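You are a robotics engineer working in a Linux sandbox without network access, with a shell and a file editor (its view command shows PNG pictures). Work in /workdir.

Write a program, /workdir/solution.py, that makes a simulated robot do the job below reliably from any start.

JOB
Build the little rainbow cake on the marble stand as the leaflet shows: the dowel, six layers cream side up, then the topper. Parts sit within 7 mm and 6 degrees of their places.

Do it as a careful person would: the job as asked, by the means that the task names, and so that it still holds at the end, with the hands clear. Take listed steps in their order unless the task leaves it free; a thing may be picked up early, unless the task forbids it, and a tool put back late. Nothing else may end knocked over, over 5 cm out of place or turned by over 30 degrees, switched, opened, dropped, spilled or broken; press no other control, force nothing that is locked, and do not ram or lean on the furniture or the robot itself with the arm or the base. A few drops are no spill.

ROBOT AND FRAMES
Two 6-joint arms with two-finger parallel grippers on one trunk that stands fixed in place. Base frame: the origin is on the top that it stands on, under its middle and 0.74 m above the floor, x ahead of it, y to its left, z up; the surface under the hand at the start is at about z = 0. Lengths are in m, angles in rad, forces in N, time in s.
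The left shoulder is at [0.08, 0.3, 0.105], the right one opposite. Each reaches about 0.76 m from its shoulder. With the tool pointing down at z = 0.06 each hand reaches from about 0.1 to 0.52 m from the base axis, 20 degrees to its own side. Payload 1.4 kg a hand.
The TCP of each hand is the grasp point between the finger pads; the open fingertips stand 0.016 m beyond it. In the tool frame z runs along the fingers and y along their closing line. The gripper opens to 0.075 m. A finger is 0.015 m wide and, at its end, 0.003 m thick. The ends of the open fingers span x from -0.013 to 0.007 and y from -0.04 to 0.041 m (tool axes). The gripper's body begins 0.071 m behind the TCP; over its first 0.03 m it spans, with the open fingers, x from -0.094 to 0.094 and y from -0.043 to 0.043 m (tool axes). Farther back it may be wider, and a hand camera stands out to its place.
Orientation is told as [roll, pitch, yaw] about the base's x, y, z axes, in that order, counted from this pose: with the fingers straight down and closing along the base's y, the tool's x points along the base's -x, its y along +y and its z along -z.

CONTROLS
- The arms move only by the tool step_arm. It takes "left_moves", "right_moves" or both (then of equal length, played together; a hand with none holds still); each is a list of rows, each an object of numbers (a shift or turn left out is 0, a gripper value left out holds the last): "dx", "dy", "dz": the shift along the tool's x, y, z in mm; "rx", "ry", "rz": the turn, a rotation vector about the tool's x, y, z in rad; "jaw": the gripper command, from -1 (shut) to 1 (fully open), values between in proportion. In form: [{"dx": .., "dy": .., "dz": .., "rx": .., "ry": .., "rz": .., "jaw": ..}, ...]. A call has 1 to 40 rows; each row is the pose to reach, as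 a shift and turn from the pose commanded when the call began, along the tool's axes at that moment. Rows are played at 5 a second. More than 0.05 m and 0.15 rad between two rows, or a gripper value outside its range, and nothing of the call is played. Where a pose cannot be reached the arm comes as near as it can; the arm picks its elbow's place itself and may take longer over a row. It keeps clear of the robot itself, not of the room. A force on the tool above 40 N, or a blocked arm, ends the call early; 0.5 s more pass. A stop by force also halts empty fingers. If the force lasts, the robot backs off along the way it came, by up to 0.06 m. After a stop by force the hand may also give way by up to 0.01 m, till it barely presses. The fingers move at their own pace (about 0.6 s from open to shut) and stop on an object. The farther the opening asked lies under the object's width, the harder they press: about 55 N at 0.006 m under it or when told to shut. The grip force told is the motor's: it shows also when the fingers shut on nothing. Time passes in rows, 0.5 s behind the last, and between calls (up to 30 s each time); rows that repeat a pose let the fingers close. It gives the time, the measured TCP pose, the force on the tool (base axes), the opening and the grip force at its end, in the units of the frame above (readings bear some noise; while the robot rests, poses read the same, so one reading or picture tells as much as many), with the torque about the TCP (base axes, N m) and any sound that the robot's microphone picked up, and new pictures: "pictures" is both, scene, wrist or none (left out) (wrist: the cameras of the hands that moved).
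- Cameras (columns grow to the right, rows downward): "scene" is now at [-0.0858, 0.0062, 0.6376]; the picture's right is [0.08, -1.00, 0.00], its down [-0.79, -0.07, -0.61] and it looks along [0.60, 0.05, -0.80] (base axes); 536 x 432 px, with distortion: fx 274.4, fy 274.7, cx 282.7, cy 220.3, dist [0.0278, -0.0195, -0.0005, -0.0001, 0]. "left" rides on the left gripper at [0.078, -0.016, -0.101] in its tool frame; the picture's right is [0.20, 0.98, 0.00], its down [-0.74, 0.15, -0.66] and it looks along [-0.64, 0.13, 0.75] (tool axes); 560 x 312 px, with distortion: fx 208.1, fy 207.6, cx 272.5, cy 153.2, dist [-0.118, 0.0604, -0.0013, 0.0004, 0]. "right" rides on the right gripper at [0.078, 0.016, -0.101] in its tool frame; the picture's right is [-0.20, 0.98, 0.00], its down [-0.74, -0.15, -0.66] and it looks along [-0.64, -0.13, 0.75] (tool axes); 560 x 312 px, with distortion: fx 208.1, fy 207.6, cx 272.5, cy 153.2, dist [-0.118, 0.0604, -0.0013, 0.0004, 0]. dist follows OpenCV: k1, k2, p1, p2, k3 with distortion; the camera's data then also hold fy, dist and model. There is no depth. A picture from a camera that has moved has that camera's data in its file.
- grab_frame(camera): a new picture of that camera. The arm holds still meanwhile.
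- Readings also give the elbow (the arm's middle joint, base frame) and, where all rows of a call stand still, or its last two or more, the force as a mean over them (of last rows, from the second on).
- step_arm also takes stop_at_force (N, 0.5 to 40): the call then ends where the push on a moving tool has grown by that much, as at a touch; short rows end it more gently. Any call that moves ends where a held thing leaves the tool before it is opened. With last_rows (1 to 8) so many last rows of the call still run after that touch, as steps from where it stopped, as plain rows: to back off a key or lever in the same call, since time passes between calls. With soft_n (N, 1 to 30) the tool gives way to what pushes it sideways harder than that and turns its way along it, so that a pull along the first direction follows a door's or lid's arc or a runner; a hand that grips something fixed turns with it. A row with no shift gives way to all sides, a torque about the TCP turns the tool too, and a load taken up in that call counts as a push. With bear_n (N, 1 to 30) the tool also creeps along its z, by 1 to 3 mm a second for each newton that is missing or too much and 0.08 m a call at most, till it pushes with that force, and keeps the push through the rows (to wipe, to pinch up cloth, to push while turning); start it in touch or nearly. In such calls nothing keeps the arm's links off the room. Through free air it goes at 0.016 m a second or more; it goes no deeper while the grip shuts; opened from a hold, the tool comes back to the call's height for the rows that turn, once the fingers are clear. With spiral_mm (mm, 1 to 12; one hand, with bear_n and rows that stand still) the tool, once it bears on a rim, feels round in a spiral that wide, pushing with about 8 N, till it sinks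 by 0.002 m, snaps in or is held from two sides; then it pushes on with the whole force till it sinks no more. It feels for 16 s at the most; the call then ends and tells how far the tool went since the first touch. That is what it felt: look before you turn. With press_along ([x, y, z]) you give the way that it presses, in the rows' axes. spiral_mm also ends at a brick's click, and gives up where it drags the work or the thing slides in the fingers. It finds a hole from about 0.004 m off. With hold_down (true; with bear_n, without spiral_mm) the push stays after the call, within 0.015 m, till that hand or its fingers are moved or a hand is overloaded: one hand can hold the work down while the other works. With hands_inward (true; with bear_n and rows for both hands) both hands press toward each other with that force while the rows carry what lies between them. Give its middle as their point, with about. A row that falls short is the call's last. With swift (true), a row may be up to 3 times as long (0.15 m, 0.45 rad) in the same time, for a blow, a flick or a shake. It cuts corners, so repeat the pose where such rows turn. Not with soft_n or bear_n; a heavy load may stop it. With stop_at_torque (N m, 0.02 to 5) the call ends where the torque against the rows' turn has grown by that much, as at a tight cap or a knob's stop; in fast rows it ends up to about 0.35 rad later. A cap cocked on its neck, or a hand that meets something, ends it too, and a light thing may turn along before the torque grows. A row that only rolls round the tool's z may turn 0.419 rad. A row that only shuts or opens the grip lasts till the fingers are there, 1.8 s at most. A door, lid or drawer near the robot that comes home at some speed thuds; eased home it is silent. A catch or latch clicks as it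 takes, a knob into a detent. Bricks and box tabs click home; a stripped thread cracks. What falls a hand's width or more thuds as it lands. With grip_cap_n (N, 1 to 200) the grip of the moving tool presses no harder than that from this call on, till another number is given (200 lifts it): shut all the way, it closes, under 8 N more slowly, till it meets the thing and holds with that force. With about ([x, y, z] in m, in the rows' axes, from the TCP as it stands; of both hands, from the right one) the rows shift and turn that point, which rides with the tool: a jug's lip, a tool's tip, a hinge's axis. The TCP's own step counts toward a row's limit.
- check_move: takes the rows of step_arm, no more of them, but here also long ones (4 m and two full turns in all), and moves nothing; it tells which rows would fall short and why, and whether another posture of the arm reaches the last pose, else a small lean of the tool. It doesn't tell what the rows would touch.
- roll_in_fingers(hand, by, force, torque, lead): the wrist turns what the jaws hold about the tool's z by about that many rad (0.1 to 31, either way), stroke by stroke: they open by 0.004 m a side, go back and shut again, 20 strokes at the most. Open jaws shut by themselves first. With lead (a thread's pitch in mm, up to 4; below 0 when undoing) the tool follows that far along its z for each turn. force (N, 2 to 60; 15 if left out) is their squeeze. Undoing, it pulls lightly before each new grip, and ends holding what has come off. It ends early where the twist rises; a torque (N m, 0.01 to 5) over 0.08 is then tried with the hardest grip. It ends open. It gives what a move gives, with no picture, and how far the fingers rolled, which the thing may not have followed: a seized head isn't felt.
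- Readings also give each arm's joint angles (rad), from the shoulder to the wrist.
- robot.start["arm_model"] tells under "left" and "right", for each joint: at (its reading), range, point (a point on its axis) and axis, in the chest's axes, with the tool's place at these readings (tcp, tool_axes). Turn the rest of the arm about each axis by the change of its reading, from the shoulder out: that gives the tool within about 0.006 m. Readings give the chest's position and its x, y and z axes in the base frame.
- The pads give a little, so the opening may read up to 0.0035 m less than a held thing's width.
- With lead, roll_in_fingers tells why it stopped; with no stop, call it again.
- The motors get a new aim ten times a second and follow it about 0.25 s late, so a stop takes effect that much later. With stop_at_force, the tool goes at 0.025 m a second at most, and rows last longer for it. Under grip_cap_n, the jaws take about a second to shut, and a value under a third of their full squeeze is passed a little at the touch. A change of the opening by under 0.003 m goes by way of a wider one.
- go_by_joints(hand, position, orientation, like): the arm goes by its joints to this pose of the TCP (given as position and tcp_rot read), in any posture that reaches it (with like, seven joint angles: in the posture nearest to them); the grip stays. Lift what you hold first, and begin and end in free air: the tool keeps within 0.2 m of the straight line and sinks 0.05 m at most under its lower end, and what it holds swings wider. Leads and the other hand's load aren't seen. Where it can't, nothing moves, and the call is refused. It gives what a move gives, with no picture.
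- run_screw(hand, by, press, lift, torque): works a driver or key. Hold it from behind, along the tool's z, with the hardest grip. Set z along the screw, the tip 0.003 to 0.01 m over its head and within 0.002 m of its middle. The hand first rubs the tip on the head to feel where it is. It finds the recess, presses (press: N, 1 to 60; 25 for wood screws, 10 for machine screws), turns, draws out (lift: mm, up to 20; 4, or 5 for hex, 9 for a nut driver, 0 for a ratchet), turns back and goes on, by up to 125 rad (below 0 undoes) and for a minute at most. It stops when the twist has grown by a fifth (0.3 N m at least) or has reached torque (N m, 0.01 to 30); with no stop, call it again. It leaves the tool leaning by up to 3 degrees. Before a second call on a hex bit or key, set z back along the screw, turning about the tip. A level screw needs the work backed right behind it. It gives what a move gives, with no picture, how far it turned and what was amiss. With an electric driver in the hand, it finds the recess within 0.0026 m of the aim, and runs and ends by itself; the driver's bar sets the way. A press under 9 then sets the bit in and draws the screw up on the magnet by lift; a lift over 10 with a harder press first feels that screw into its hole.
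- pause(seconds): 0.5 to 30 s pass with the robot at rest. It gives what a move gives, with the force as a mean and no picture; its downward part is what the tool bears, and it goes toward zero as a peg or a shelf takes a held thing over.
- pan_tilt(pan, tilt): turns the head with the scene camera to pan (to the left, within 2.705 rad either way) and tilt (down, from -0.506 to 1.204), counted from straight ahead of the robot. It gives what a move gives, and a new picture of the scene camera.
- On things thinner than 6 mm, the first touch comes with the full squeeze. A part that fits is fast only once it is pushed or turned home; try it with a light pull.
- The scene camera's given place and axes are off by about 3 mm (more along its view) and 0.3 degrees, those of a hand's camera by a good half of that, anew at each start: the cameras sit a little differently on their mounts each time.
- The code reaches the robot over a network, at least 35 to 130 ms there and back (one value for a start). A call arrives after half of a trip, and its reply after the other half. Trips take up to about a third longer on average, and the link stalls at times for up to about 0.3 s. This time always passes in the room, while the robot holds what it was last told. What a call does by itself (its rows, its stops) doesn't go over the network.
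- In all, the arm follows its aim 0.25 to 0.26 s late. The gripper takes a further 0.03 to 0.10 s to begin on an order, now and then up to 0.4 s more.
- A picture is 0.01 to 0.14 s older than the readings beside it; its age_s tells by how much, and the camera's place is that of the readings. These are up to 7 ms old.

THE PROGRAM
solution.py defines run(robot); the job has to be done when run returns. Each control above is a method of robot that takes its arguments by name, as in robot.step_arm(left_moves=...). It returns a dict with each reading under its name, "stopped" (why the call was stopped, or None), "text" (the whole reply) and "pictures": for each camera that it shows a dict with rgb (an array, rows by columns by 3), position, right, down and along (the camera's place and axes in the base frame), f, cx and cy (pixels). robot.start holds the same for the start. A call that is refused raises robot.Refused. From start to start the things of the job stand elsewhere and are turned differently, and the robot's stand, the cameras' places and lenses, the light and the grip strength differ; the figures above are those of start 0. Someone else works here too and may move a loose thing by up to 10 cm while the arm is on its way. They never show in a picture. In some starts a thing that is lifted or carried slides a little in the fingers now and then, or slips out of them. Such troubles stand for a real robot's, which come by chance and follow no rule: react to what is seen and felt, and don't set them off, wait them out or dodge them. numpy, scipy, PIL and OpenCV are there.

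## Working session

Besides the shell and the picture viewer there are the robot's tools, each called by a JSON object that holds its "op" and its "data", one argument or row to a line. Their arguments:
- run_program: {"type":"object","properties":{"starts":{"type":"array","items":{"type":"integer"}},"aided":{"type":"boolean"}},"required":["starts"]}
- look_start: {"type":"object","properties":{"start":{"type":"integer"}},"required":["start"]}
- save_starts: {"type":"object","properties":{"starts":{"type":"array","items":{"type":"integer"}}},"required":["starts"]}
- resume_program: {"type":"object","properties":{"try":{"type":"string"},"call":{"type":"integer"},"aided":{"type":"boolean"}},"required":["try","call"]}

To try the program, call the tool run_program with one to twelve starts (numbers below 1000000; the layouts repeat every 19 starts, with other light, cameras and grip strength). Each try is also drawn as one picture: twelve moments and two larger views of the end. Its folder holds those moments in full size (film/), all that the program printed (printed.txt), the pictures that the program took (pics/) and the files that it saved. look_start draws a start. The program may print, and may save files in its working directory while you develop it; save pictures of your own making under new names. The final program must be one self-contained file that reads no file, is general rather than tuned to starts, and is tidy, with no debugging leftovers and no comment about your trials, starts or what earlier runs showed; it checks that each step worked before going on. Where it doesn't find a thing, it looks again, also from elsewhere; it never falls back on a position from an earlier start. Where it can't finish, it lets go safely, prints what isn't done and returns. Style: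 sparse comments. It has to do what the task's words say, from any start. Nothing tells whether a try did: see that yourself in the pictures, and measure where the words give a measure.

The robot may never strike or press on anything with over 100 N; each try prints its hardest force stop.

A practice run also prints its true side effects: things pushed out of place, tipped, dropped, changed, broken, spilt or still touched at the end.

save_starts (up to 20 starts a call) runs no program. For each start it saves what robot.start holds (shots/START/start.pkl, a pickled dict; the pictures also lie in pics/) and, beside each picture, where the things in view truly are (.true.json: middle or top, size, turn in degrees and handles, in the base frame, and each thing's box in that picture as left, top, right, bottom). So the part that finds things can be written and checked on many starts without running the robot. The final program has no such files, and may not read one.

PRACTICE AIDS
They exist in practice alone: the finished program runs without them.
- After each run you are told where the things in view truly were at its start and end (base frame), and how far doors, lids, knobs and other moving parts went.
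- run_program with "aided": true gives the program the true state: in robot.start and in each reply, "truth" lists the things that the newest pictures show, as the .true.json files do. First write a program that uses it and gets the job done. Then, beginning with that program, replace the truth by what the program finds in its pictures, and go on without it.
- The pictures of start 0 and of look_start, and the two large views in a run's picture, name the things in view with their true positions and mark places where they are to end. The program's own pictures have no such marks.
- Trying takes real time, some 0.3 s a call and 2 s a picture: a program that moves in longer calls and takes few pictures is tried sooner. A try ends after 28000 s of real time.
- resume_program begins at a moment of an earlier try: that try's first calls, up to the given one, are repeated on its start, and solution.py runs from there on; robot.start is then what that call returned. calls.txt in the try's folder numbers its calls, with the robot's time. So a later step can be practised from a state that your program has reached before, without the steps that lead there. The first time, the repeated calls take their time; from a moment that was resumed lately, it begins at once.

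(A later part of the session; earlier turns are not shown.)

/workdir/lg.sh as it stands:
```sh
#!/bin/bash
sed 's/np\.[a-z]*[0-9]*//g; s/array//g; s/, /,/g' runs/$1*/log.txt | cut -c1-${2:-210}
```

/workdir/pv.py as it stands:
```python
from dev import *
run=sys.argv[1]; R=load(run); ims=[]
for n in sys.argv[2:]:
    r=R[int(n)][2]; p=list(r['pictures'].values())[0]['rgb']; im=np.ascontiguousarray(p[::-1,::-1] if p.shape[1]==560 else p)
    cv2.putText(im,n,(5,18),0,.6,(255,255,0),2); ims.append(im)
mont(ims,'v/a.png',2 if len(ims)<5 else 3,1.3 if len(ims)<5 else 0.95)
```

{"op": "run_program", "data": {
  "starts": [185,186,187,188,189,190],
  "aided": true
}}

```text
start 185: the program ran to its end; ended at 569 s after 246 calls; force stops 0; side effects: none; picture: runs/042_start185/film.png
truly, at the start (base frame, m): marble cake stand middle [0.246, -0.05, 0.025], turned -27.0 degrees; cake dowel middle [0.441, -0.201, 0.074], turned -89.0 degrees; purple sponge layer middle [0.4, 0.24, 0.017], turned 124.0 degrees; blue sponge layer middle [0.455, -0.357, 0.016], turned -79.0 degrees; green sponge layer middle [0.436, 0.039, 0.016], turned 124.0 degrees; yellow sponge layer middle [0.149, -0.231, 0.013], turned 10.0 degrees; orange sponge layer middle [0.555, -0.04, 0.008], turned 21.0 degrees; red sponge layer middle [0.217, 0.157, 0.017], turned -107.0 degrees; rainbow topper middle [0.549, -0.213, 0.02], turned -76.0 degrees; pink sponge layer middle [0.342, -0.302, 0.016], turned -89.0 degrees; dowel rest middle [0.441, -0.231, 0.023], turned -89.0 degrees; brown sponge layer middle [0.247, -0.303, 0.016], turned -89.0 degrees; tea towel middle [0.285, 0.447, 0.021], its own corners [[0.403, 0.466, 0.001], [0.276, 0.52, 0.001], [0.218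, 0.379, 0.001], [0.245, 0.336, 0.0]], 22% lying open; rainbow cake leaflet middle [0.618, 0.231, 0.133], turned -91.0 degrees; grey backdrop board middle [0.329, -0.032, 0.004], turned -89.0 degrees
truly, at the end (base frame, m): marble cake stand middle [0.247, -0.05, 0.025], turned -27.0 degrees; purple sponge layer middle [0.247, -0.05, 0.05], turned 48.0 degrees; blue sponge layer middle [0.247, -0.05, 0.066], turned -52.0 degrees; green sponge layer middle [0.246, -0.05, 0.082], turned 117.0 degrees; yellow sponge layer middle [0.246, -0.051, 0.098], turned 46.0 degrees; orange sponge layer middle [0.246, -0.051, 0.114], turned 17.0 degrees; red sponge layer middle [0.245, -0.052, 0.13], turned -114.0 degrees; rainbow topper middle [0.245, -0.052, 0.148], turned -79.0 degrees; tea towel middle [0.283, 0.446, 0.02], its own corners [[0.403, 0.466, 0.001], [0.276, 0.521, 0.001], [0.216, 0.379, 0.001], [0.245, 0.336, 0.0]], 22% lying open; brown sponge layer middle [0.247, -0.303, 0.016], turned -89.0 degrees; pink sponge layer middle [0.342, -0.302, 0.016], turned -89.0 degrees; dowel rest middle [0.44, -0.231, 0.023], turned -89.0 degrees; rainbow cake leaflet middle [0.618, 0.231, 0.133], turned -91.0 degrees; grey backdrop board middle [0.329, -0.032, 0.004], turned -89.0 degrees
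blue: test drop
yellow: test drop
orange: test drop
red: it is not between the fingers
The cake is built.

start 186: the program ran to its end; ended at 1140 s after 440 calls; force stops 0; side effects: none; picture: runs/042_start186/film.png
truly, at the start (base frame, m): marble cake stand middle [0.406, -0.059, 0.025], turned 102.0 degrees; cake dowel middle [0.451, -0.2, 0.074], turned -90.0 degrees; purple sponge layer middle [0.281, 0.23, 0.017], turned -40.0 degrees; blue sponge layer middle [0.176, -0.116, 0.015], turned -160.0 degrees; green sponge layer middle [0.416, 0.24, 0.017], turned -90.0 degrees; yellow sponge layer middle [0.195, 0.008, 0.016], turned 166.0 degrees; orange sponge layer middle [0.25, 0.09, 0.017], turned -176.0 degrees; red sponge layer middle [0.353, 0.136, 0.017], turned -78.0 degrees; rainbow topper middle [0.452, -0.313, 0.031], turned 68.0 degrees; pink sponge layer middle [0.351, -0.3, 0.016], turned -90.0 degrees; dowel rest middle [0.451, -0.23, 0.023], turned -90.0 degrees; brown sponge layer middle [0.256, -0.3, 0.016], turned -90.0 degrees; tea towel middle [0.285, 0.447, 0.021], its own corners [[0.403, 0.466, 0.001], [0.276, 0.52, 0.001], [0.218, 0.379, 0.001], [0.245, 0.336, 0.0]], 22% lying open; rainbow cake leaflet middle [0.627, 0.21, 0.133], turned -91.0 degrees; grey backdrop board middle [0.341, -0.03, 0.004], turned -90.0 degrees
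truly, at the end (base frame, m): marble cake stand middle [0.406, -0.059, 0.025], turned 102.0 degrees; cake dowel middle [0.406, -0.059, 0.078], turned -82.0 degrees; purple sponge layer middle [0.406, -0.059, 0.05], turned -116.0 degrees; blue sponge layer middle [0.406, -0.06, 0.066], turned -93.0 degrees; green sponge layer middle [0.405, -0.059, 0.082], turned -124.0 degrees; yellow sponge layer middle [0.405, -0.06, 0.098], turned 128.0 degrees; orange sponge layer middle [0.406, -0.058, 0.114], turned -168.0 degrees; red sponge layer middle [0.407, -0.058, 0.13], turned -100.0 degrees; rainbow topper middle [0.32, -0.283, 0.037], turned 94.0 degrees; grey backdrop board middle [0.341, -0.03, 0.004], turned -90.0 degrees; dowel rest middle [0.451, -0.222, 0.023], turned -91.0 degrees; pink sponge layer middle [0.351, -0.3, 0.016], turned -90.0 degrees; brown sponge layer middle [0.256, -0.3, 0.016], turned -90.0 degrees; tea towel middle [0.283, 0.446, 0.02], its own corners [[0.403, 0.466, 0.001], [0.276, 0.52, 0.001], [0.216, 0.379, 0.001], [0.245, 0.336, 0.0]], 22% lying open; rainbow cake leaflet middle [0.627, 0.21, 0.133], turned -91.0 degrees
purple: test drop
green: test drop
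orange: test drop
topper: test drop
topper: it is nowhere to be seen
topper: it is not where it was
topper: it is nowhere to be seen
topper: it is not where it was
topper: it is not where it was
topper: it is nowhere to be seen
topper: it is not where it was
topper: it is nowhere to be seen
topper: it is not where it was
topper: it is not where it was
.py", line 2195, in run
    Baker(robot).build()
    ~~~~~~~~~~~~~~~~~~^^
  File "solution.py", line 2172, in build
    while ready and self.placed < len(self.parts) and self.add(self.parts[self.placed]):
                                                      ~~~~~~~~^^^^^^^^^^^^^^^^^^^^^^^^^
  File "solution.py", line 2155, in add
    trouble_hook(self)
    ~~~~~~~~~~~~^^^^^^
  File "solution.py", line 2257, in trouble_hook
    if _TROUBLES[0] >= _MAXT: raise RuntimeError('too many troubles')
                              ^^^^^^^^^^^^^^^^^^^^^^^^^^^^^^^^^^^^^^^
RuntimeError: too many troubles

start 187: the program ran to its end; ended at 850 s after 356 calls; force stops 0; side effects: none; picture: runs/042_start187/film.png
truly, at the start (base frame, m): marble cake stand middle [0.341, -0.13, 0.025], turned -90.0 degrees; cake dowel middle [0.451, -0.3, 0.074], turned -90.0 degrees; purple sponge layer middle [0.251, 0.179, 0.017], turned 12.0 degrees; blue sponge layer middle [0.339, -0.263, 0.016], turned -32.0 degrees; green sponge layer middle [0.362, 0.061, 0.017], turned -178.0 degrees; yellow sponge layer middle [0.192, -0.159, 0.016], turned -75.0 degrees; orange sponge layer middle [0.209, -0.014, 0.017], turned -21.0 degrees; red sponge layer middle [0.444, 0.045, 0.017], turned 38.0 degrees; rainbow topper middle [0.554, -0.164, 0.023], turned 70.0 degrees; dowel rest middle [0.451, -0.33, 0.023],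 turned -90.0 degrees; tea towel middle [0.285, 0.347, 0.021], its own corners [[0.403, 0.366, 0.001], [0.276, 0.42, 0.001], [0.218, 0.279, 0.001], [0.245, 0.236, 0.0]], 22% lying open; pink sponge layer middle [0.351, -0.4, 0.016], turned -90.0 degrees; brown sponge layer middle [0.256, -0.4, 0.016], turned -90.0 degrees; grey backdrop board middle [0.341, -0.13, 0.004], turned -90.0 degrees; rainbow cake leaflet middle [0.623, 0.158, 0.133], turned -90.0 degrees
truly, at the end (base frame, m): marble cake stand middle [0.341, -0.13, 0.025], turned -90.0 degrees; purple sponge layer middle [0.341, -0.13, 0.05], turned -18.0 degrees; blue sponge layer middle [0.341, -0.13, 0.066], turned -45.0 degrees; green sponge layer middle [0.342, -0.13, 0.082], turned 153.0 degrees; yellow sponge layer middle [0.342, -0.131, 0.098], turned -75.0 degrees; orange sponge layer middle [0.342, -0.13, 0.114], turned -57.0 degrees; red sponge layer middle [0.342, -0.131, 0.13], turned 13.0 degrees; rainbow topper middle [0.342, -0.13, 0.148], turned -111.0 degrees; brown sponge layer middle [0.256, -0.4, 0.016], turned -90.0 degrees; tea towel middle [0.283, 0.346, 0.021], its own corners [[0.403, 0.366, 0.001], [0.276, 0.42, 0.001], [0.217, 0.279, 0.001], [0.245, 0.236, 0.0]], 22% lying open; pink sponge layer middle [0.351, -0.4, 0.016], turned -90.0 degrees; dowel rest middle [0.45, -0.33, 0.023], turned -90.0 degrees; grey backdrop board middle [0.341, -0.13, 0.004], turned -90.0 degrees; rainbow cake leaflet middle [0.623, 0.158, 0.133], turned -90.0 degrees
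dowel: test drop
purple: test drop
orange: test drop
red: test drop
topper: test drop
topper: it is not where it was
topper: it is not where it was
topper: it is not where it was
topper: it is not where it was
The cake is built.

start 188: the program ran to its end; ended at 1651 s after 251 calls; force stops 0; side effects: none; picture: runs/042_start188/film.png
truly, at the start (base frame, m): marble cake stand middle [0.361, -0.051, 0.025], turned 72.0 degrees; cake dowel middle [0.443, -0.214, 0.074], turned -90.0 degrees; purple sponge layer middle [0.168, -0.004, 0.015], turned 169.0 degrees; blue sponge layer middle [0.264, -0.222, 0.016], turned -62.0 degrees; green sponge layer middle [0.433, 0.213, 0.016], turned 33.0 degrees; yellow sponge layer middle [0.185, -0.123, 0.016], turned 117.0 degrees; orange sponge layer middle [0.236, 0.182, 0.016], turned -31.0 degrees; red sponge layer middle [0.333, 0.139, 0.016], turned -130.0 degrees; rainbow topper middle [0.496, -0.132, 0.027], turned 100.0 degrees; dowel rest middle [0.443, -0.244, 0.023], turned -90.0 degrees; pink sponge layer middle [0.343, -0.315, 0.016], turned -90.0 degrees; brown sponge layer middle [0.248, -0.315, 0.016], turned -90.0 degrees; rainbow cake leaflet middle [0.611, 0.264, 0.133], turned -90.0 degrees; tea towel middle [0.286, 0.447, 0.022], its own corners [[0.403, 0.466, 0.001], [0.276, 0.52, 0.001], [0.218, 0.379, 0.001], [0.244, 0.337, 0.001]], 22% lying open; grey backdrop board middle [0.332, -0.045, 0.004], turned -90.0 degrees
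truly, at the end (base frame, m): marble cake stand middle [0.361, -0.051, 0.025], turned 72.0 degrees; cake dowel middle [0.36, -0.051, 0.078], turned 25.0 degrees; purple sponge layer middle [0.36, -0.051, 0.05], turned -152.0 degrees; blue sponge layer middle [0.228, 0.078, 0.016], turned -49.0 degrees; green sponge layer middle [0.433, 0.213, 0.016], turned 33.0 degrees; yellow sponge layer middle [0.185, -0.123, 0.016], turned 117.0 degrees; orange sponge layer middle [0.236, 0.182, 0.016], turned -31.0 degrees; red sponge layer middle [0.333, 0.139, 0.016], turned -130.0 degrees; rainbow topper middle [0.496, -0.132, 0.027], turned 100.0 degrees; tea towel middle [0.286, 0.447, 0.022], its own corners [[0.403, 0.466, 0.001], [0.276, 0.52, 0.001], [0.218, 0.379, 0.001], [0.244, 0.337, 0.001]], 22% lying open; brown sponge layer middle [0.248, -0.315, 0.016], turned -90.0 degrees; pink sponge layer middle [0.343, -0.315, 0.016], turned -90.0 degrees; dowel rest middle [0.443, -0.244, 0.023], turned -90.0 degrees; rainbow cake leaflet middle [0.611, 0.264, 0.133], turned -90.0 degrees; grey backdrop board middle [0.332, -0.045, 0.004], turned -90.0 degrees
dowel: test drop
blue: test drop
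Not put in place: blue, green, yellow, orange, red, topper

start 189: the program ran to its end; ended at 383 s after 188 calls; force stops 0; side effects: cake topper is still touched; picture: runs/042_start189/film.png
truly, at the start (base frame, m): marble cake stand middle [0.353, -0.023, 0.025], turned 158.0 degrees; cake dowel middle [0.451, -0.2, 0.074], turned -90.0 degrees; purple sponge layer middle [0.319, 0.27, 0.017], turned -54.0 degrees; blue sponge layer middle [0.159, -0.079, 0.013], turned 174.0 degrees; green sponge layer middle [0.411, 0.276, 0.017], turned -103.0 degrees; yellow sponge layer middle [0.328, -0.202, 0.016], turned 177.0 degrees; orange sponge layer middle [0.363, 0.161, 0.017], turned -52.0 degrees; red sponge layer middle [0.469, 0.151, 0.017], turned -153.0 degrees; rainbow topper middle [0.198, -0.207, 0.039], turned 23.0 degrees; pink sponge layer middle [0.351, -0.3, 0.016], turned -90.0 degrees; dowel rest middle [0.451, -0.23, 0.023], turned -90.0 degrees; brown sponge layer middle [0.256, -0.3, 0.016], turned -90.0 degrees; tea towel middle [0.285, 0.447, 0.021], its own corners [[0.403, 0.466, 0.001], [0.276, 0.52, 0.001], [0.218, 0.379, 0.001], [0.245, 0.336, 0.0]], 22% lying open; rainbow cake leaflet middle [0.619, 0.204, 0.133], turned -90.0 degrees; grey backdrop board middle [0.341, -0.03, 0.004], turned -90.0 degrees
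truly, at the end (base frame, m): marble cake stand middle [0.366, -0.01, 0.025], turned 160.0 degrees; cake dowel middle [0.296, 0.396, 0.076], turned 59.0 degrees; purple sponge layer middle [0.318, 0.357, 0.014], turned -9.0 degrees; blue sponge layer middle [0.294, 0.385, 0.024], turned -117.0 degrees; green sponge layer middle [0.294, 0.388, 0.039], turned -147.0 degrees; yellow sponge layer middle [0.294, 0.392, 0.055], turned -163.0 degrees; orange sponge layer middle [0.295, 0.396, 0.07], turned -56.0 degrees; red sponge layer middle [0.296, 0.399, 0.086], turned -171.0 degrees; rainbow topper middle [0.302, 0.41, 0.15], turned -156.0 degrees; tea towel middle [0.277, 0.449, 0.02], its own corners [[0.41, 0.462, 0.001], [0.275, 0.522, 0.001], [0.21, 0.38, 0.001], [0.245, 0.336, 0.0]], 21% lying open; pink sponge layer middle [0.351, -0.3, 0.016], turned -90.0 degrees; brown sponge layer middle [0.256, -0.299, 0.016], turned -90.0 degrees; dowel rest middle [0.451, -0.23, 0.023], turned -90.0 degrees; rainbow cake leaflet middle [0.619, 0.204, 0.133], turned -90.0 degrees; grey backdrop board middle [0.342, -0.03, 0.004], turned -90.0 degrees
purple: test drop
green: test drop
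yellow: test drop
topper: test drop
The cake is built.

start 190: the program ran to its end; ended at 780 s after 326 calls; force stops 0; side effects: none; picture: runs/042_start190/film.png
truly, at the start (base frame, m): marble cake stand middle [0.294, 0.041, 0.025], turned -100.0 degrees; cake dowel middle [0.446, -0.109, 0.074], turned -91.0 degrees; purple sponge layer middle [0.266, 0.219, 0.017], turned 156.0 degrees; blue sponge layer middle [0.135, -0.118, 0.008], turned -152.0 degrees; green sponge layer middle [0.439, 0.355, 0.017], turned 75.0 degrees; yellow sponge layer middle [0.304, -0.122, 0.016], turned -165.0 degrees; orange sponge layer middle [0.251, 0.313, 0.017], turned 102.0 degrees; red sponge layer middle [0.401, 0.182, 0.016], turned -159.0 degrees; rainbow topper middle [0.521, 0.034, 0.023], turned 151.0 degrees; pink sponge layer middle [0.344, -0.207, 0.016], turned -91.0 degrees; dowel rest middle [0.445, -0.139, 0.023], turned -91.0 degrees; brown sponge layer middle [0.249, -0.206, 0.016], turned -91.0 degrees; rainbow cake leaflet middle [0.616, 0.31, 0.133], turned -90.0 degrees; grey backdrop board middle [0.338, 0.063, 0.004], turned -91.0 degrees; tea towel middle [0.285, 0.547, 0.021], its own corners [[0.403, 0.566, 0.001], [0.276, 0.62, 0.001], [0.217, 0.479, 0.001], [0.244, 0.436, 0.001]], 22% lying open
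truly, at the end (base frame, m): marble cake stand middle [0.294, 0.041, 0.025], turned -100.0 degrees; cake dowel middle [0.294, 0.04, 0.078], turned -60.0 degrees; purple sponge layer middle [0.294, 0.041, 0.05], turned 110.0 degrees; blue sponge layer middle [0.294, 0.04, 0.066], turned 123.0 degrees; green sponge layer middle [0.293, 0.04, 0.082], turned 2.0 degrees; yellow sponge layer middle [0.293, 0.04, 0.098], turned -151.0 degrees; orange sponge layer middle [0.286, 0.047, 0.132], turned 53.0 degrees; red sponge layer middle [0.401, 0.182, 0.017], turned -159.0 degrees; rainbow topper middle [0.521, 0.034, 0.023], turned 151.0 degrees; tea towel middle [0.284, 0.546, 0.021], its own corners [[0.403, 0.566, 0.001], [0.276, 0.62, 0.001], [0.216, 0.479, 0.001], [0.244, 0.436, 0.0]], 22% lying open; brown sponge layer middle [0.249, -0.206, 0.016], turned -91.0 degrees; pink sponge layer middle [0.344, -0.207, 0.016], turned -91.0 degrees; rainbow cake leaflet middle [0.616, 0.31, 0.133], turned -90.0 degrees; dowel rest middle [0.445, -0.138, 0.023], turned -91.0 degrees; grey backdrop board middle [0.338, 0.063, 0.004], turned -91.0 degrees
blue: test drop
green: test drop
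orange: it is not between the fingers
orange: test drop
orange: there is no way to grasp it
orange: there is no way to grasp it
orange: there is no way to grasp it
orange: there is no way to grasp it
orange: there is no way to grasp it
orange: there is no way to grasp it
orange: there is no way to grasp it
orange: there is no way to grasp it
orange: there is no way to grasp it
orange: there is no way to grasp it
.py", line 2195, in run
    Baker(robot).build()
    ~~~~~~~~~~~~~~~~~~^^
  File "solution.py", line 2172, in build
    while ready and self.placed < len(self.parts) and self.add(self.parts[self.placed]):
                                                      ~~~~~~~~^^^^^^^^^^^^^^^^^^^^^^^^^
  File "solution.py", line 2155, in add
    trouble_hook(self)
    ~~~~~~~~~~~~^^^^^^
  File "solution.py", line 2257, in trouble_hook
    if _TROUBLES[0] >= _MAXT: raise RuntimeError('too many troubles')
                              ^^^^^^^^^^^^^^^^^^^^^^^^^^^^^^^^^^^^^^^
RuntimeError: too many troubles
```

```bash
cd /workdir; ./lg.sh 042_start188 170 | sed -n '/DROP 2/,$p' | grep -E 'DROP|TROUBLE|choose|seat cost|lay down|search' | head -32; echo; ./lg.sh 042_start189 170 | sed -n '/choose topper/,$p' | grep -v -E 'pin|topper [0-9]' | tail -18
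```

```text
[114 258s] DROP 2 [322.1,-106.4,155.5]
[117 262s] TROUBLE blue test drop ('TRUE',[279,-169,16],180,15.0) 
[130 284s] search blue ([283.4,-157.8,25.4],[-48.5,15.2,-998.7]) ('TRUE',[279,-169,16],180,15.0)
[130 284s] choose blue left 15.6 lean -2.25 width [75.0,56.0] q [1.2864 0.737  1.31   0.7799 2.3269 1.1068]
[132 320s] choose blue left 19.09 lean -2.78 width [75.0,56.0] q [ 1.0801  0.8631  0.9708  0.9917  1.4174 -0.265 ]
[134 353s] choose blue left 17.53 lean -2.78 width [75.0,56.0] q [ 1.0797  0.8645  0.9815  0.9789  1.4106 -0.231 ]
[138 394s] seat cost inf layover 18.33
[138 394s] lay down at [240.0,80.0,24.0] [-0.0,0.0,-1000.0]
[142 433s] choose blue left 18.32 lean -2.88 width [75.0,56.0] q [0.8778 0.0401 2.1773 0.7071 1.5447 0.1184]
[144 464s] choose blue left 17.62 lean -2.98 width [75.0,56.0] q [ 0.8888  0.147   2.0592  0.8314  1.5233 -0.0666]
[148 506s] seat cost inf layover 18.32
[148 506s] lay down at [240.0,80.0,24.0] [-0.0,0.0,-1000.0]
[152 543s] choose blue left 16.73 lean 2.46 width [75.0,56.0] q [ 1.4057  0.0353  2.513   0.5197  2.2236 -1.718 ]
[154 578s] choose blue left 18.37 lean -3.09 width [75.0,56.0] q [0.8365 0.2213 1.9831 0.9178 1.5365 0.2766]
[156 614s] choose blue left 16.88 lean -3.09 width [75.0,56.0] q [0.8489 0.2457 1.9468 0.9532 1.5603 0.281 ]
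[160 654s] seat cost inf layover 18.37
[160 654s] lay down at [240.0,80.0,24.0] [-0.0,0.0,-1000.0]
[164 692s] choose blue left 18.35 lean -3.09 width [75.0,56.0] q [0.856  0.2384 1.9535 0.9484 1.5492 0.1211]
[166 724s] choose blue left 17.65 lean -3.09 width [75.0,56.0] q [0.8581 0.239  1.9552 0.9424 1.5521 0.1113]
[170 764s] seat cost inf layover 18.34
[170 764s] lay down at [240.0,80.0,24.0] [-0.0,0.0,-1000.0]
[174 802s] choose blue left 18.35 lean -3.09 width [75.0,56.0] q [0.8566 0.2345 1.9586 0.9464 1.5448 0.1217]
[176 833s] choose blue left 17.64 lean -2.98 width [75.0,56.0] q [0.873  0.1656 2.0351 0.8643 1.5528 0.096 ]
[180 874s] seat cost inf layover 18.34
[180 874s] lay down at [240.0,80.0,24.0] [-0.0,0.0,-1000.0]
[184 911s] choose blue left 18.35 lean -3.09 width [75.0,56.0] q [0.8598 0.2328 1.9577 0.9471 1.5426 0.1173]
[186 942s] choose blue left 17.67 lean -2.98 width [75.0,56.0] q [0.8616 0.1537 2.0493 0.8591 1.5944 0.3206]
[190 984s] seat cost inf layover 18.34
[190 984s] lay down at [240.0,80.0,24.0] [-0.0,0.0,-1000.0]
[194 1022s] choose blue left 16.01 lean 2.46 width [75.0,56.0] q [ 1.3949  0.0289  2.5199  0.5214  2.2244 -1.7371]
[196 1057s] choose blue left 18.34 lean -3.09 width [75.0,56.0] q [ 0.8673  0.2393  1.9575  0.9433  1.5317 -0.0224]
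[198 1092s] choose blue left 16.86 lean -3.09 width [75.0,56.0] q [0.8706 0.251  1.9409 0.962  1.5422 0.0042]

[166 335s] choose topper left 1.65 lean 0.79 width [75.0,49.0] q [ 1.2339  0.5211  1.6679  0.1827  1.3336 -0.1799]
[169 342s]    guesses [(347,[0.0,0.0,1000.0]),(336,[0.0,0.0,1000.0]),(336,[0.0,-0.0,1000.0])]
[169 342s] spot [0.1,-0.2,0.3] ([190.2,-199.9,10.8],[8.8,2.1,1000.0],(0.91)) was [196.8,-204.3,8.0] ('TRUE',[198,-207,39],0,23.0)
[169 342s] choose topper left 0.88 lean 0.79 width [75.0,49.0] q [ 1.2786  0.4831  1.7216  0.1468  1.481  -0.0266]
[171 352s] at grasp [190.0,-199.1,13.8] [9.1,3.1,1000.0] 0.93 off [-1.6,-0.5,-2.1] lag [0.3,0.3,-8.1,0.4,0.3,1.6] ('TRUE',[198,-207,39],0,23.0)
[172 354s] opening 47.7 ('TRUE',[198,-207,39],1,23.0)
[173 356s] seat cost 0.95 layover inf
[173 356s] viewpoint right 423 [0.6,0.22,0.3,-0.5,0.05] room 42.8 cos -0.31
[176 362s]    left held [353.5,-26.0,175.6] [-6.6,10.7,999.9] 0.98 mouth [353.2,-16.8,137.0] [0.0,0.0,1000.0] 0.84
[177 362s]    right held [349.8,-37.7,179.5] [-1.7,10.3,999.9] 0.75 mouth [351.7,-21.9,139.2] [0.0,0.0,1000.0] 0.82
[177 362s]    resid 0.7
[177 362s] offset [-0.2,-8.9,38.1] miss [4.0,-13.8] axis [-3.6,9.5] mouth [353.2,-16.8,137.0] ('TRUE',[357,-32,206],1,66.0) ('TRUE',[354,-23,78],2,-59.0)
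[178 368s] DROP 7 [351.7,-16.2,146.3]
[181 372s] TROUBLE topper test drop ('TRUE',[357,-24,148],0,143.0) 
[181 372s] CHECKPOINT
[182 372s] confirm right [-0.1,-3.0,2.6] ('TRUE',[357,-24,148],0,143.0)
[186 381s] CHECKPOINT
[188 383s] real 849 cpu 46
```

```bash
cd /workdir && for s in 185 186 187 188 189 190; do echo == $s; ./lg.sh 042_start$s 110 | grep -E 'test drop|DROP [0-9]' | paste - - | cut -c1-150; done; ./lg.sh 042_start186 170 | sed -n '/DROP 7/,$p' | grep -v -E 'stock|CHECK|viewpoint' | head -40
```

```text
== 185
[72 139s] DROP 2 [245.2,-46.9,147.5]	[75 144s] TROUBLE blue test drop ('TRUE',[246,-49,66],0,-52.0) 
[109 218s] DROP 4 [258.3,-200.5,8.5]	[112 223s] TROUBLE yellow test drop ('TRUE',[258,-202,17],0,-5.0) 
[151 313s] DROP 5 [244.6,-47.8,150.9]	[154 317s] TROUBLE orange test drop ('TRUE',[244,-52,114],0,18.0) 
== 186
[49 95s] DROP 1 [412.6,-52.1,150.5]	[52 99s] TROUBLE purple test drop ('TRUE',[406,-58,50],0,-115.0) 
[95 188s] DROP 3 [413.4,-55.3,148.6]	[98 192s] TROUBLE green test drop ('TRUE',[407,-59,82],0,-124.0) 
[134 262s] DROP 5 [287.5,55.1,83.8]	[137 266s] TROUBLE orange test drop ('TRUE',[278,59,17],0,-175.0) 
[203 403s] DROP 7 [407.6,-60.4,147.6]	[206 407s] TROUBLE topper test drop ('TRUE',[320,-283,37],146,94.0) 
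== 187
[23 49s] DROP 0 [368.2,-185.1,63.4]	[26 53s] TROUBLE dowel test drop ('TRUE',[354,-125,47],90,12.0) 
[88 256s] DROP 1 [342.0,-137.1,145.8]	[91 260s] TROUBLE purple test drop ('TRUE',[341,-130,50],0,-18.0) 
[182 446s] DROP 5 [343.8,-135.6,148.2]	[185 450s] TROUBLE orange test drop ('TRUE',[342,-130,114],0,-56.0) 
[199 482s] DROP 6 [341.5,-133.4,145.5]	[202 486s] TROUBLE red test drop ('TRUE',[343,-131,130],0,13.0) 
[216 521s] DROP 7 [447.7,-134.5,142.5]	[219 525s] TROUBLE topper test drop ('TRUE',[547,-161,24],102,52.0) 
== 188
[28 57s] DROP 0 [368.9,-38.4,52.0]	[31 61s] TROUBLE dowel test drop ('TRUE',[415,-35,47],90,-72.0) 
[114 258s] DROP 2 [322.1,-106.4,155.5]	[117 262s] TROUBLE blue test drop ('TRUE',[279,-169,16],180,15.0) 
== 189
[53 112s] DROP 1 [353.0,-17.6,143.5]	[56 115s] TROUBLE purple test drop ('TRUE',[353,-23,50],0,-80.0) 
[94 196s] DROP 3 [351.4,-15.8,150.9]	[97 200s] TROUBLE green test drop ('TRUE',[353,-22,82],0,-166.0) 
[113 236s] DROP 4 [352.3,-19.3,152.5]	[116 240s] TROUBLE yellow test drop ('TRUE',[356,-22,98],0,179.0) 
[178 368s] DROP 7 [351.7,-16.2,146.3]	[181 372s] TROUBLE topper test drop ('TRUE',[357,-24,148],0,143.0) 
== 190
[91 174s] DROP 2 [292.1,42.4,145.9]	[94 178s] TROUBLE blue test drop ('TRUE',[294,41,66],0,124.0) 
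[108 216s] DROP 3 [291.5,42.2,150.6]	[111 220s] TROUBLE green test drop ('TRUE',[253,75,58],161,92.0) 
[209 570s] DROP 5 [290.3,44.8,151.8]	[212 574s] TROUBLE orange test drop ('TRUE',[285,47,132],84,52.0) 
[203 403s] DROP 7 [407.6,-60.4,147.6]
[206 407s] TROUBLE topper test drop ('TRUE',[320,-283,37],146,94.0) 
[207 407s]    topper -23 0.68 [98.3,-78.6,992.1]
[207 407s] confirm left False ('TRUE',[320,-283,37],146,94.0)
[208 407s]    topper -69 0.57 [232.0,18.3,972.5]
[208 407s] confirm right False ('TRUE',[320,-283,37],146,94.0)
[215 422s]    topper -166 0.55 [125.5,-225.5,966.1]
[215 422s] confirm left False ('TRUE',[320,-283,37],146,94.0)
[221 430s] topper guess None
[221 430s] search topper None ('TRUE',[320,-283,37],146,94.0)
[222 436s] topper guess None
[222 436s] search topper None ('TRUE',[320,-283,37],146,94.0)
[223 443s] topper guess None
[223 443s] search topper None ('TRUE',[320,-283,37],146,94.0)
[225 451s] topper guess None
[225 451s] search topper None ('TRUE',[320,-283,37],146,94.0)
[227 458s] topper guess None
[227 458s] search topper None ('TRUE',[320,-283,37],146,94.0)
[229 464s] topper guess None
[229 464s] search topper None ('TRUE',[320,-283,37],146,94.0)
[231 471s] topper guess None
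[231 471s] search topper None ('TRUE',[320,-283,37],146,94.0)
[233 477s] topper guess None
[233 477s] search topper None ('TRUE',[320,-283,37],146,94.0)
[235 484s] topper guess None
[235 484s] search topper None ('TRUE',[320,-283,37],146,94.0)
[235 484s] TROUBLE topper it is nowhere to be seen ('TRUE',[320,-283,37],146,94.0) 
[242 501s]    topper -114 0.85 [360.3,35.0,932.2]
[242 501s] confirm left False ('TRUE',[320,-283,37],146,94.0)
[248 509s] topper guess None
[248 509s] search topper None ('TRUE',[320,-283,37],146,94.0)
[249 515s] topper guess None
[249 515s] search topper None ('TRUE',[320,-283,37],146,94.0)
[250 522s] topper guess None
[250 522s] search topper None ('TRUE',[320,-283,37],146,94.0)
[252 530s] topper guess None
[252 530s] search topper None ('TRUE',[320,-283,37],146,94.0)
[254 536s] topper guess ([374.0,-99.5,35.8],96)
[254 536s] search topper ([321.4,-40.9,79.1],[586.2,-586.2,-559.2]) ('TRUE',[320,-283,37],146,94.0)
[254 536s] choose topper right 5.06 lean -1.73 width [75.0,49.0] q [ 0.6615 -0.1934  2.4706  0.066   1.2076 -1.2239]
```

```bash
cd /workdir && cat src/topper.py; ./lg.sh 042_start187 190 | sed -n '/DROP 7/,$p' | grep -E 'TROUBLE|search|spot|guesses|choose' | head -34; python3 pv.py 042_start186 221 222 231 233
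```

```text
PIN_L, CLOUD_Z, CLOUD_R, ARCH_Z, ARCH_R, ARCH_T, TOPPER_H = 0.0225, 0.03, 0.0245, 0.0395, 0.0218, 0.0056, 0.061
BANDS = np.linspace(0.0043, ARCH_R, 7)
ARCH = Lathe([*((r, -ARCH_T / 2) for r in BANDS), *((r, ARCH_T / 2) for r in BANDS[::-1]), (BANDS[0], -ARCH_T / 2)],
             [3, 4, 5, 6, 7, 8, 8, 8, 7, 6, 5, 4, 3, 3], pose(turn(AHEAD, np.pi / 2), ARCH_Z * UP), -0.012)
CLOUD = Lathe([(0, PIN_L), (0.0235, PIN_L), (CLOUD_R, 0.0265), (0.0234, 0.0303), (0.021, 0.033), (0.0146, 0.0384), (0, 0.0404)],
              [1, 0, 0, 0, 0, 0])
TOPPER = Shape([ARCH, CLOUD, Lathe([(0, 0), (0.0017, 0.003), (0.0017, PIN_L)], [2, 2])],
               [(0.0003, 0), (0.024, PIN_L), (CLOUD_R, 0.03)], 0.036 * UP, ((0, 1), (8,), (3, 4, 5), (6, 7)))
TOPPER.hull = np.vstack([TOPPER.hull] + [apply(ARCH.frame, ring(ARCH_R, side * ARCH_T / 2, 20)[:11]) for side in (1, -1)])
ON_PIN, ON_ARCH = np.radians(44), np.radians(124)


RESTING = np.vstack([tipped(*grid([0], [0], circle(12, np.pi))), tipped(*grid(circle(10), [ON_PIN / 2], circle(6, np.pi))),
                     tipped(*grid(circle(18), [ON_PIN], circle(6, np.pi))), tipped(*grid(circle(24), [ON_ARCH], [np.pi / 2]))])


def rainbow_hues(rgb):
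    """How plain, how red and how green or blue each pixel is."""
    red, green, blue = np.moveaxis(np.log(rgb + 10), -1, 0)
    return np.clip([plainness(rgb), (red - 1.4 * green + 0.4 * blue - 0.2) / 0.35,
                    (np.maximum(green, blue) - red - 0.08) / 0.2], 0, 1)


def guess_topper(view, middle, reach, hidden, turns=RESTING):
    return guess_poses(view, TOPPER, rainbow_hues, middle, turns, reach, hidden)


def find_cloth(view, hidden):
    """A solid round the widest cluster of red stripes."""
    plan = Plan(view, 0.02, hidden)
    red = (rainbow_hues(plan.rgb)[1] > 0.4) & plan.seen
    labels = ndimage.label(ndimage.distance_transform_edt(~red) * plan.CELL < 0.022)[0] * red
    sizes = np.bincount(labels[red], minlength=1)
    if sizes.max() * plan.CELL ** 2 > 0.0015:
        middle, size, angle = cv2.minAreaRect(plan.points[labels == sizes.argmax(), :2].astype(np.float32))
        if max(size) > 0.09:
            return Box(pose(turn(UP, np.radians(angle)), (*middle, 0.03)), np.r_[np.divide(size, 2), 0.03])


def topper_spots(view, hidden):
    """Small things on the table with edges all round, most likely first."""
    free = ~(view.robot | hidden)
    whole, a, b = (blur(x * free, 4) for x in edge_tensor(np.log(blur(view.rgb, 0.7) + 25), 0.08))
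    plan = Plan(view, 0.03)
    roundness = sample(view, plan.points, whole - 0.8 * np.hypot(a, b) + blur(rainbow_hues(view.rgb)[1] * free, 4))
    lone = roundness - plan.at(roundness, ring(0.06, 0, 16)).mean(0)
    return [p for p, _ in plan.peaks(lone * (plan.points[..., 0] > 0.1), 0.03)[:8]]


def find_topper(view, room, hidden):
    spots = sorted(topper_spots(view, hidden), key=lambda p: -guess_topper(view, p, 0.024, hidden, RESTING[::5])[0].match)
    best = best_of([guess_topper(view, p, 0.024, hidden)[0] for p in spots[:4]], 90)
    log('topper guess', best and (mm(best.p), round(best.match)))
    return best and room.rested(view, TOPPER, best)


def follow_pin(view, T):
    """Swing the topper about its cloud onto the brown line that runs out from under it, and end the pin there."""
    middle, side = apply(T, CLOUD_Z * UP), unit(np.cross(T[:3, 2], T[:3, 3] - view.T[:3, 3]))
    swings, lengths = np.arange(-0.3, 0.3, 0.01), np.arange(0.006, CLOUD_Z + 0.005, 0.0005)
    axes = unit(T[:3, 2] + along(side, swings))
    points = middle - axes[:, None] * lengths[:, None]
    brown = blur(np.log(view.rgb + 10) @ np.float32([0, 1, -1.6]), 0.6)
    own, left, right = (sample(view, points + k * 0.0032 * side, brown) for k in (0, 1, -1))
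    eye = apply(inv(T), view.T[:3, 3])
    behind = np.isin(TOPPER.cast(eye, apply(inv(T), points).reshape(-1, 3) - eye)[2], (0, 1)).reshape(own.shape)
    free = ~behind & (sample(view, points, view.robot * 1.0) < 0.5)
    scores = np.cumsum((np.tanh(3 * np.maximum(own - np.maximum(left, right), 0)) - 0.3) * free, 1)
    scores -= 30 * swings[:, None] ** 2 + ((lengths - CLOUD_Z) / 0.004) ** 2
    i, j = np.unravel_index(scores.argmax(), scores.shape)
    log('   pin', round(scores[i, j], 1), round(swings[i], 2), mm(lengths[j] - CLOUD_Z), free[i, :j].sum() / 2)
    return pose(swing(T[:3, 2], axes[i]) @ T[:3, :3], points[i, j]) if scores[i, j] > 8.5 else None


def track_topper(view, T, reach):
    """One picture doesn't tell how the topper leans toward the camera: that is left as it is."""
    side = unit(np.cross(T[:3, 2], T[:3, 3] - view.T[:3, 3]))
    guess = guess_near(view, TOPPER, rainbow_hues, T, reach, 0.75)
    found = fit(view, TOPPER, guess.T, (1,), (0.003, 0.06), locked=side)
    log('      topper', round(guess.match), mm(guess.axis - T[:3, 2]), round(found.match, 2))
    if found.match < (0.45 if guess.match > 40 else 0.82):
        return None
    pinned, spine = follow_pin(view, found.T), along(UP, [CLOUD_Z, TOPPER_H])
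    unmoved = norm(view.project(apply(found.T, spine)) - view.project(apply(T, spine))).max() < 4
    return Fit(pinned if pinned is not None else T if unmoved else found.T, found.match)
[219 525s] TROUBLE topper test drop ('TRUE',[547,-161,24],102,52.0) 
[231 545s] search topper ([529.3,-155.1,37.1],[800.8,-214.6,-559.2]) ('TRUE',[547,-161,24],102,52.0)
[231 545s] choose topper right 4.49 lean 2.57 width [75.0,49.0] q [0.3239 0.7788 1.1005 0.8601 1.758  0.5209]
[233 555s]    guesses [(106,[829.0,0.0,-559.2]),(91,[800.8,-214.6,-559.2]),(91,[800.8,-214.6,-559.2])]
[233 555s] spot [0.0,-0.0,0.0] ([566.5,-193.0,-12.6],[734.1,-387.1,-558.0],(0.62)) was [529.3,-155.1,37.1] ('TRUE',[547,-161,24],102,52.0)
[233 555s] choose topper right 4.03 lean 2.57 width [75.0,49.0] q [0.2332 0.9611 0.9645 0.8422 1.802  0.6501]
[235 558s]    guesses [(54,[586.2,-586.2,-559.2]),(53,[718.0,-414.5,-559.2]),(50,[734.1,-387.1,-558.0])]
[235 558s] spot [-0.0,0.0,0.0] None was [566.5,-193.0,-12.6] ('TRUE',[547,-161,24],102,52.0)
[235 558s] TROUBLE topper it is not where it was ('TRUE',[547,-161,24],102,52.0) 
[247 579s] search topper ([525.9,-160.5,37.1],[829.0,0.0,-559.2]) ('TRUE',[546,-161,24],102,52.0)
[247 579s] choose topper right 4.2 lean 2.46 width [75.0,49.0] q [0.3016 0.8695 0.9244 1.0054 1.6289 0.2624]
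[249 589s]    guesses [(107,[829.0,0.0,-559.2]),(107,[829.0,0.0,-559.2]),(105,[800.8,214.6,-559.2])]
[249 589s] spot [-0.0,-0.0,0.0] ([556.9,-180.7,-11.4],[820.2,-132.0,-556.7],(0.56)) was [525.9,-160.5,37.1] ('TRUE',[546,-161,24],102,52.0)
[249 589s] choose topper right 3.45 lean 2.57 width [75.0,49.0] q [0.2582 0.8963 1.087  0.7231 1.7008 0.3607]
[251 591s]    guesses [(48,[800.8,-214.6,-559.2]),(45,[586.2,-586.2,-559.2]),(43,[820.2,-132.0,-556.7])]
[251 591s] spot [0.0,0.0,-0.0] None was [556.9,-180.7,-11.4] ('TRUE',[546,-161,24],102,52.0)
[251 591s] TROUBLE topper it is not where it was ('TRUE',[546,-161,24],102,52.0) 
[263 614s] search topper None ('TRUE',[568,-195,20],125,-49.0)
[264 620s] search topper ([332.4,-469.8,45.1],[214.6,-800.8,-559.2]) ('TRUE',[568,-195,20],125,-49.0)
[264 620s] choose topper right 4.47 lean 1.83 width [75.0,49.0] q [-0.8425  0.5541  1.5629  1.1551  1.182   0.5252]
[266 630s]    guesses [(-9,[214.6,-800.8,-559.2]),(-9,[214.6,-800.8,-559.2]),(-13,[414.5,-718.0,-559.2])]
[266 630s] spot [-0.0,-0.0,0.0] None was [332.4,-469.8,45.1] ('TRUE',[568,-195,20],125,-49.0)
[266 630s] TROUBLE topper it is not where it was ('TRUE',[568,-195,20],125,-49.0) 
[278 651s] search topper None ('TRUE',[568,-195,20],125,-49.0)
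[279 657s] search topper ([329.6,-471.8,45.1],[214.6,-800.8,-559.2]) ('TRUE',[568,-195,20],125,-49.0)
[279 657s] choose topper right 4.1 lean 1.83 width [75.0,49.0] q [-0.8511  0.554   1.5633  1.1581  1.1835  0.5162]
[281 667s]    guesses [(-14,[414.5,-718.0,-559.2]),(-14,[214.6,-800.8,-559.2]),(-14,[214.6,-800.8,-559.2])]
[281 667s] spot [0.0,0.0,-0.0] None was [329.6,-471.8,45.1] ('TRUE',[568,-195,20],125,-49.0)
[281 667s] TROUBLE topper it is not where it was ('TRUE',[568,-195,20],125,-49.0) 
[293 688s] search topper None ('TRUE',[568,-195,20],125,-49.0)
[294 695s] search topper None ('TRUE',[568,-195,20],125,-49.0)
[295 701s] search topper None ('TRUE',[568,-195,20],125,-49.0)
[297 710s] search topper None ('TRUE',[568,-195,20],125,-49.0)
[299 716s] search topper None ('TRUE',[568,-195,20],125,-49.0)
```

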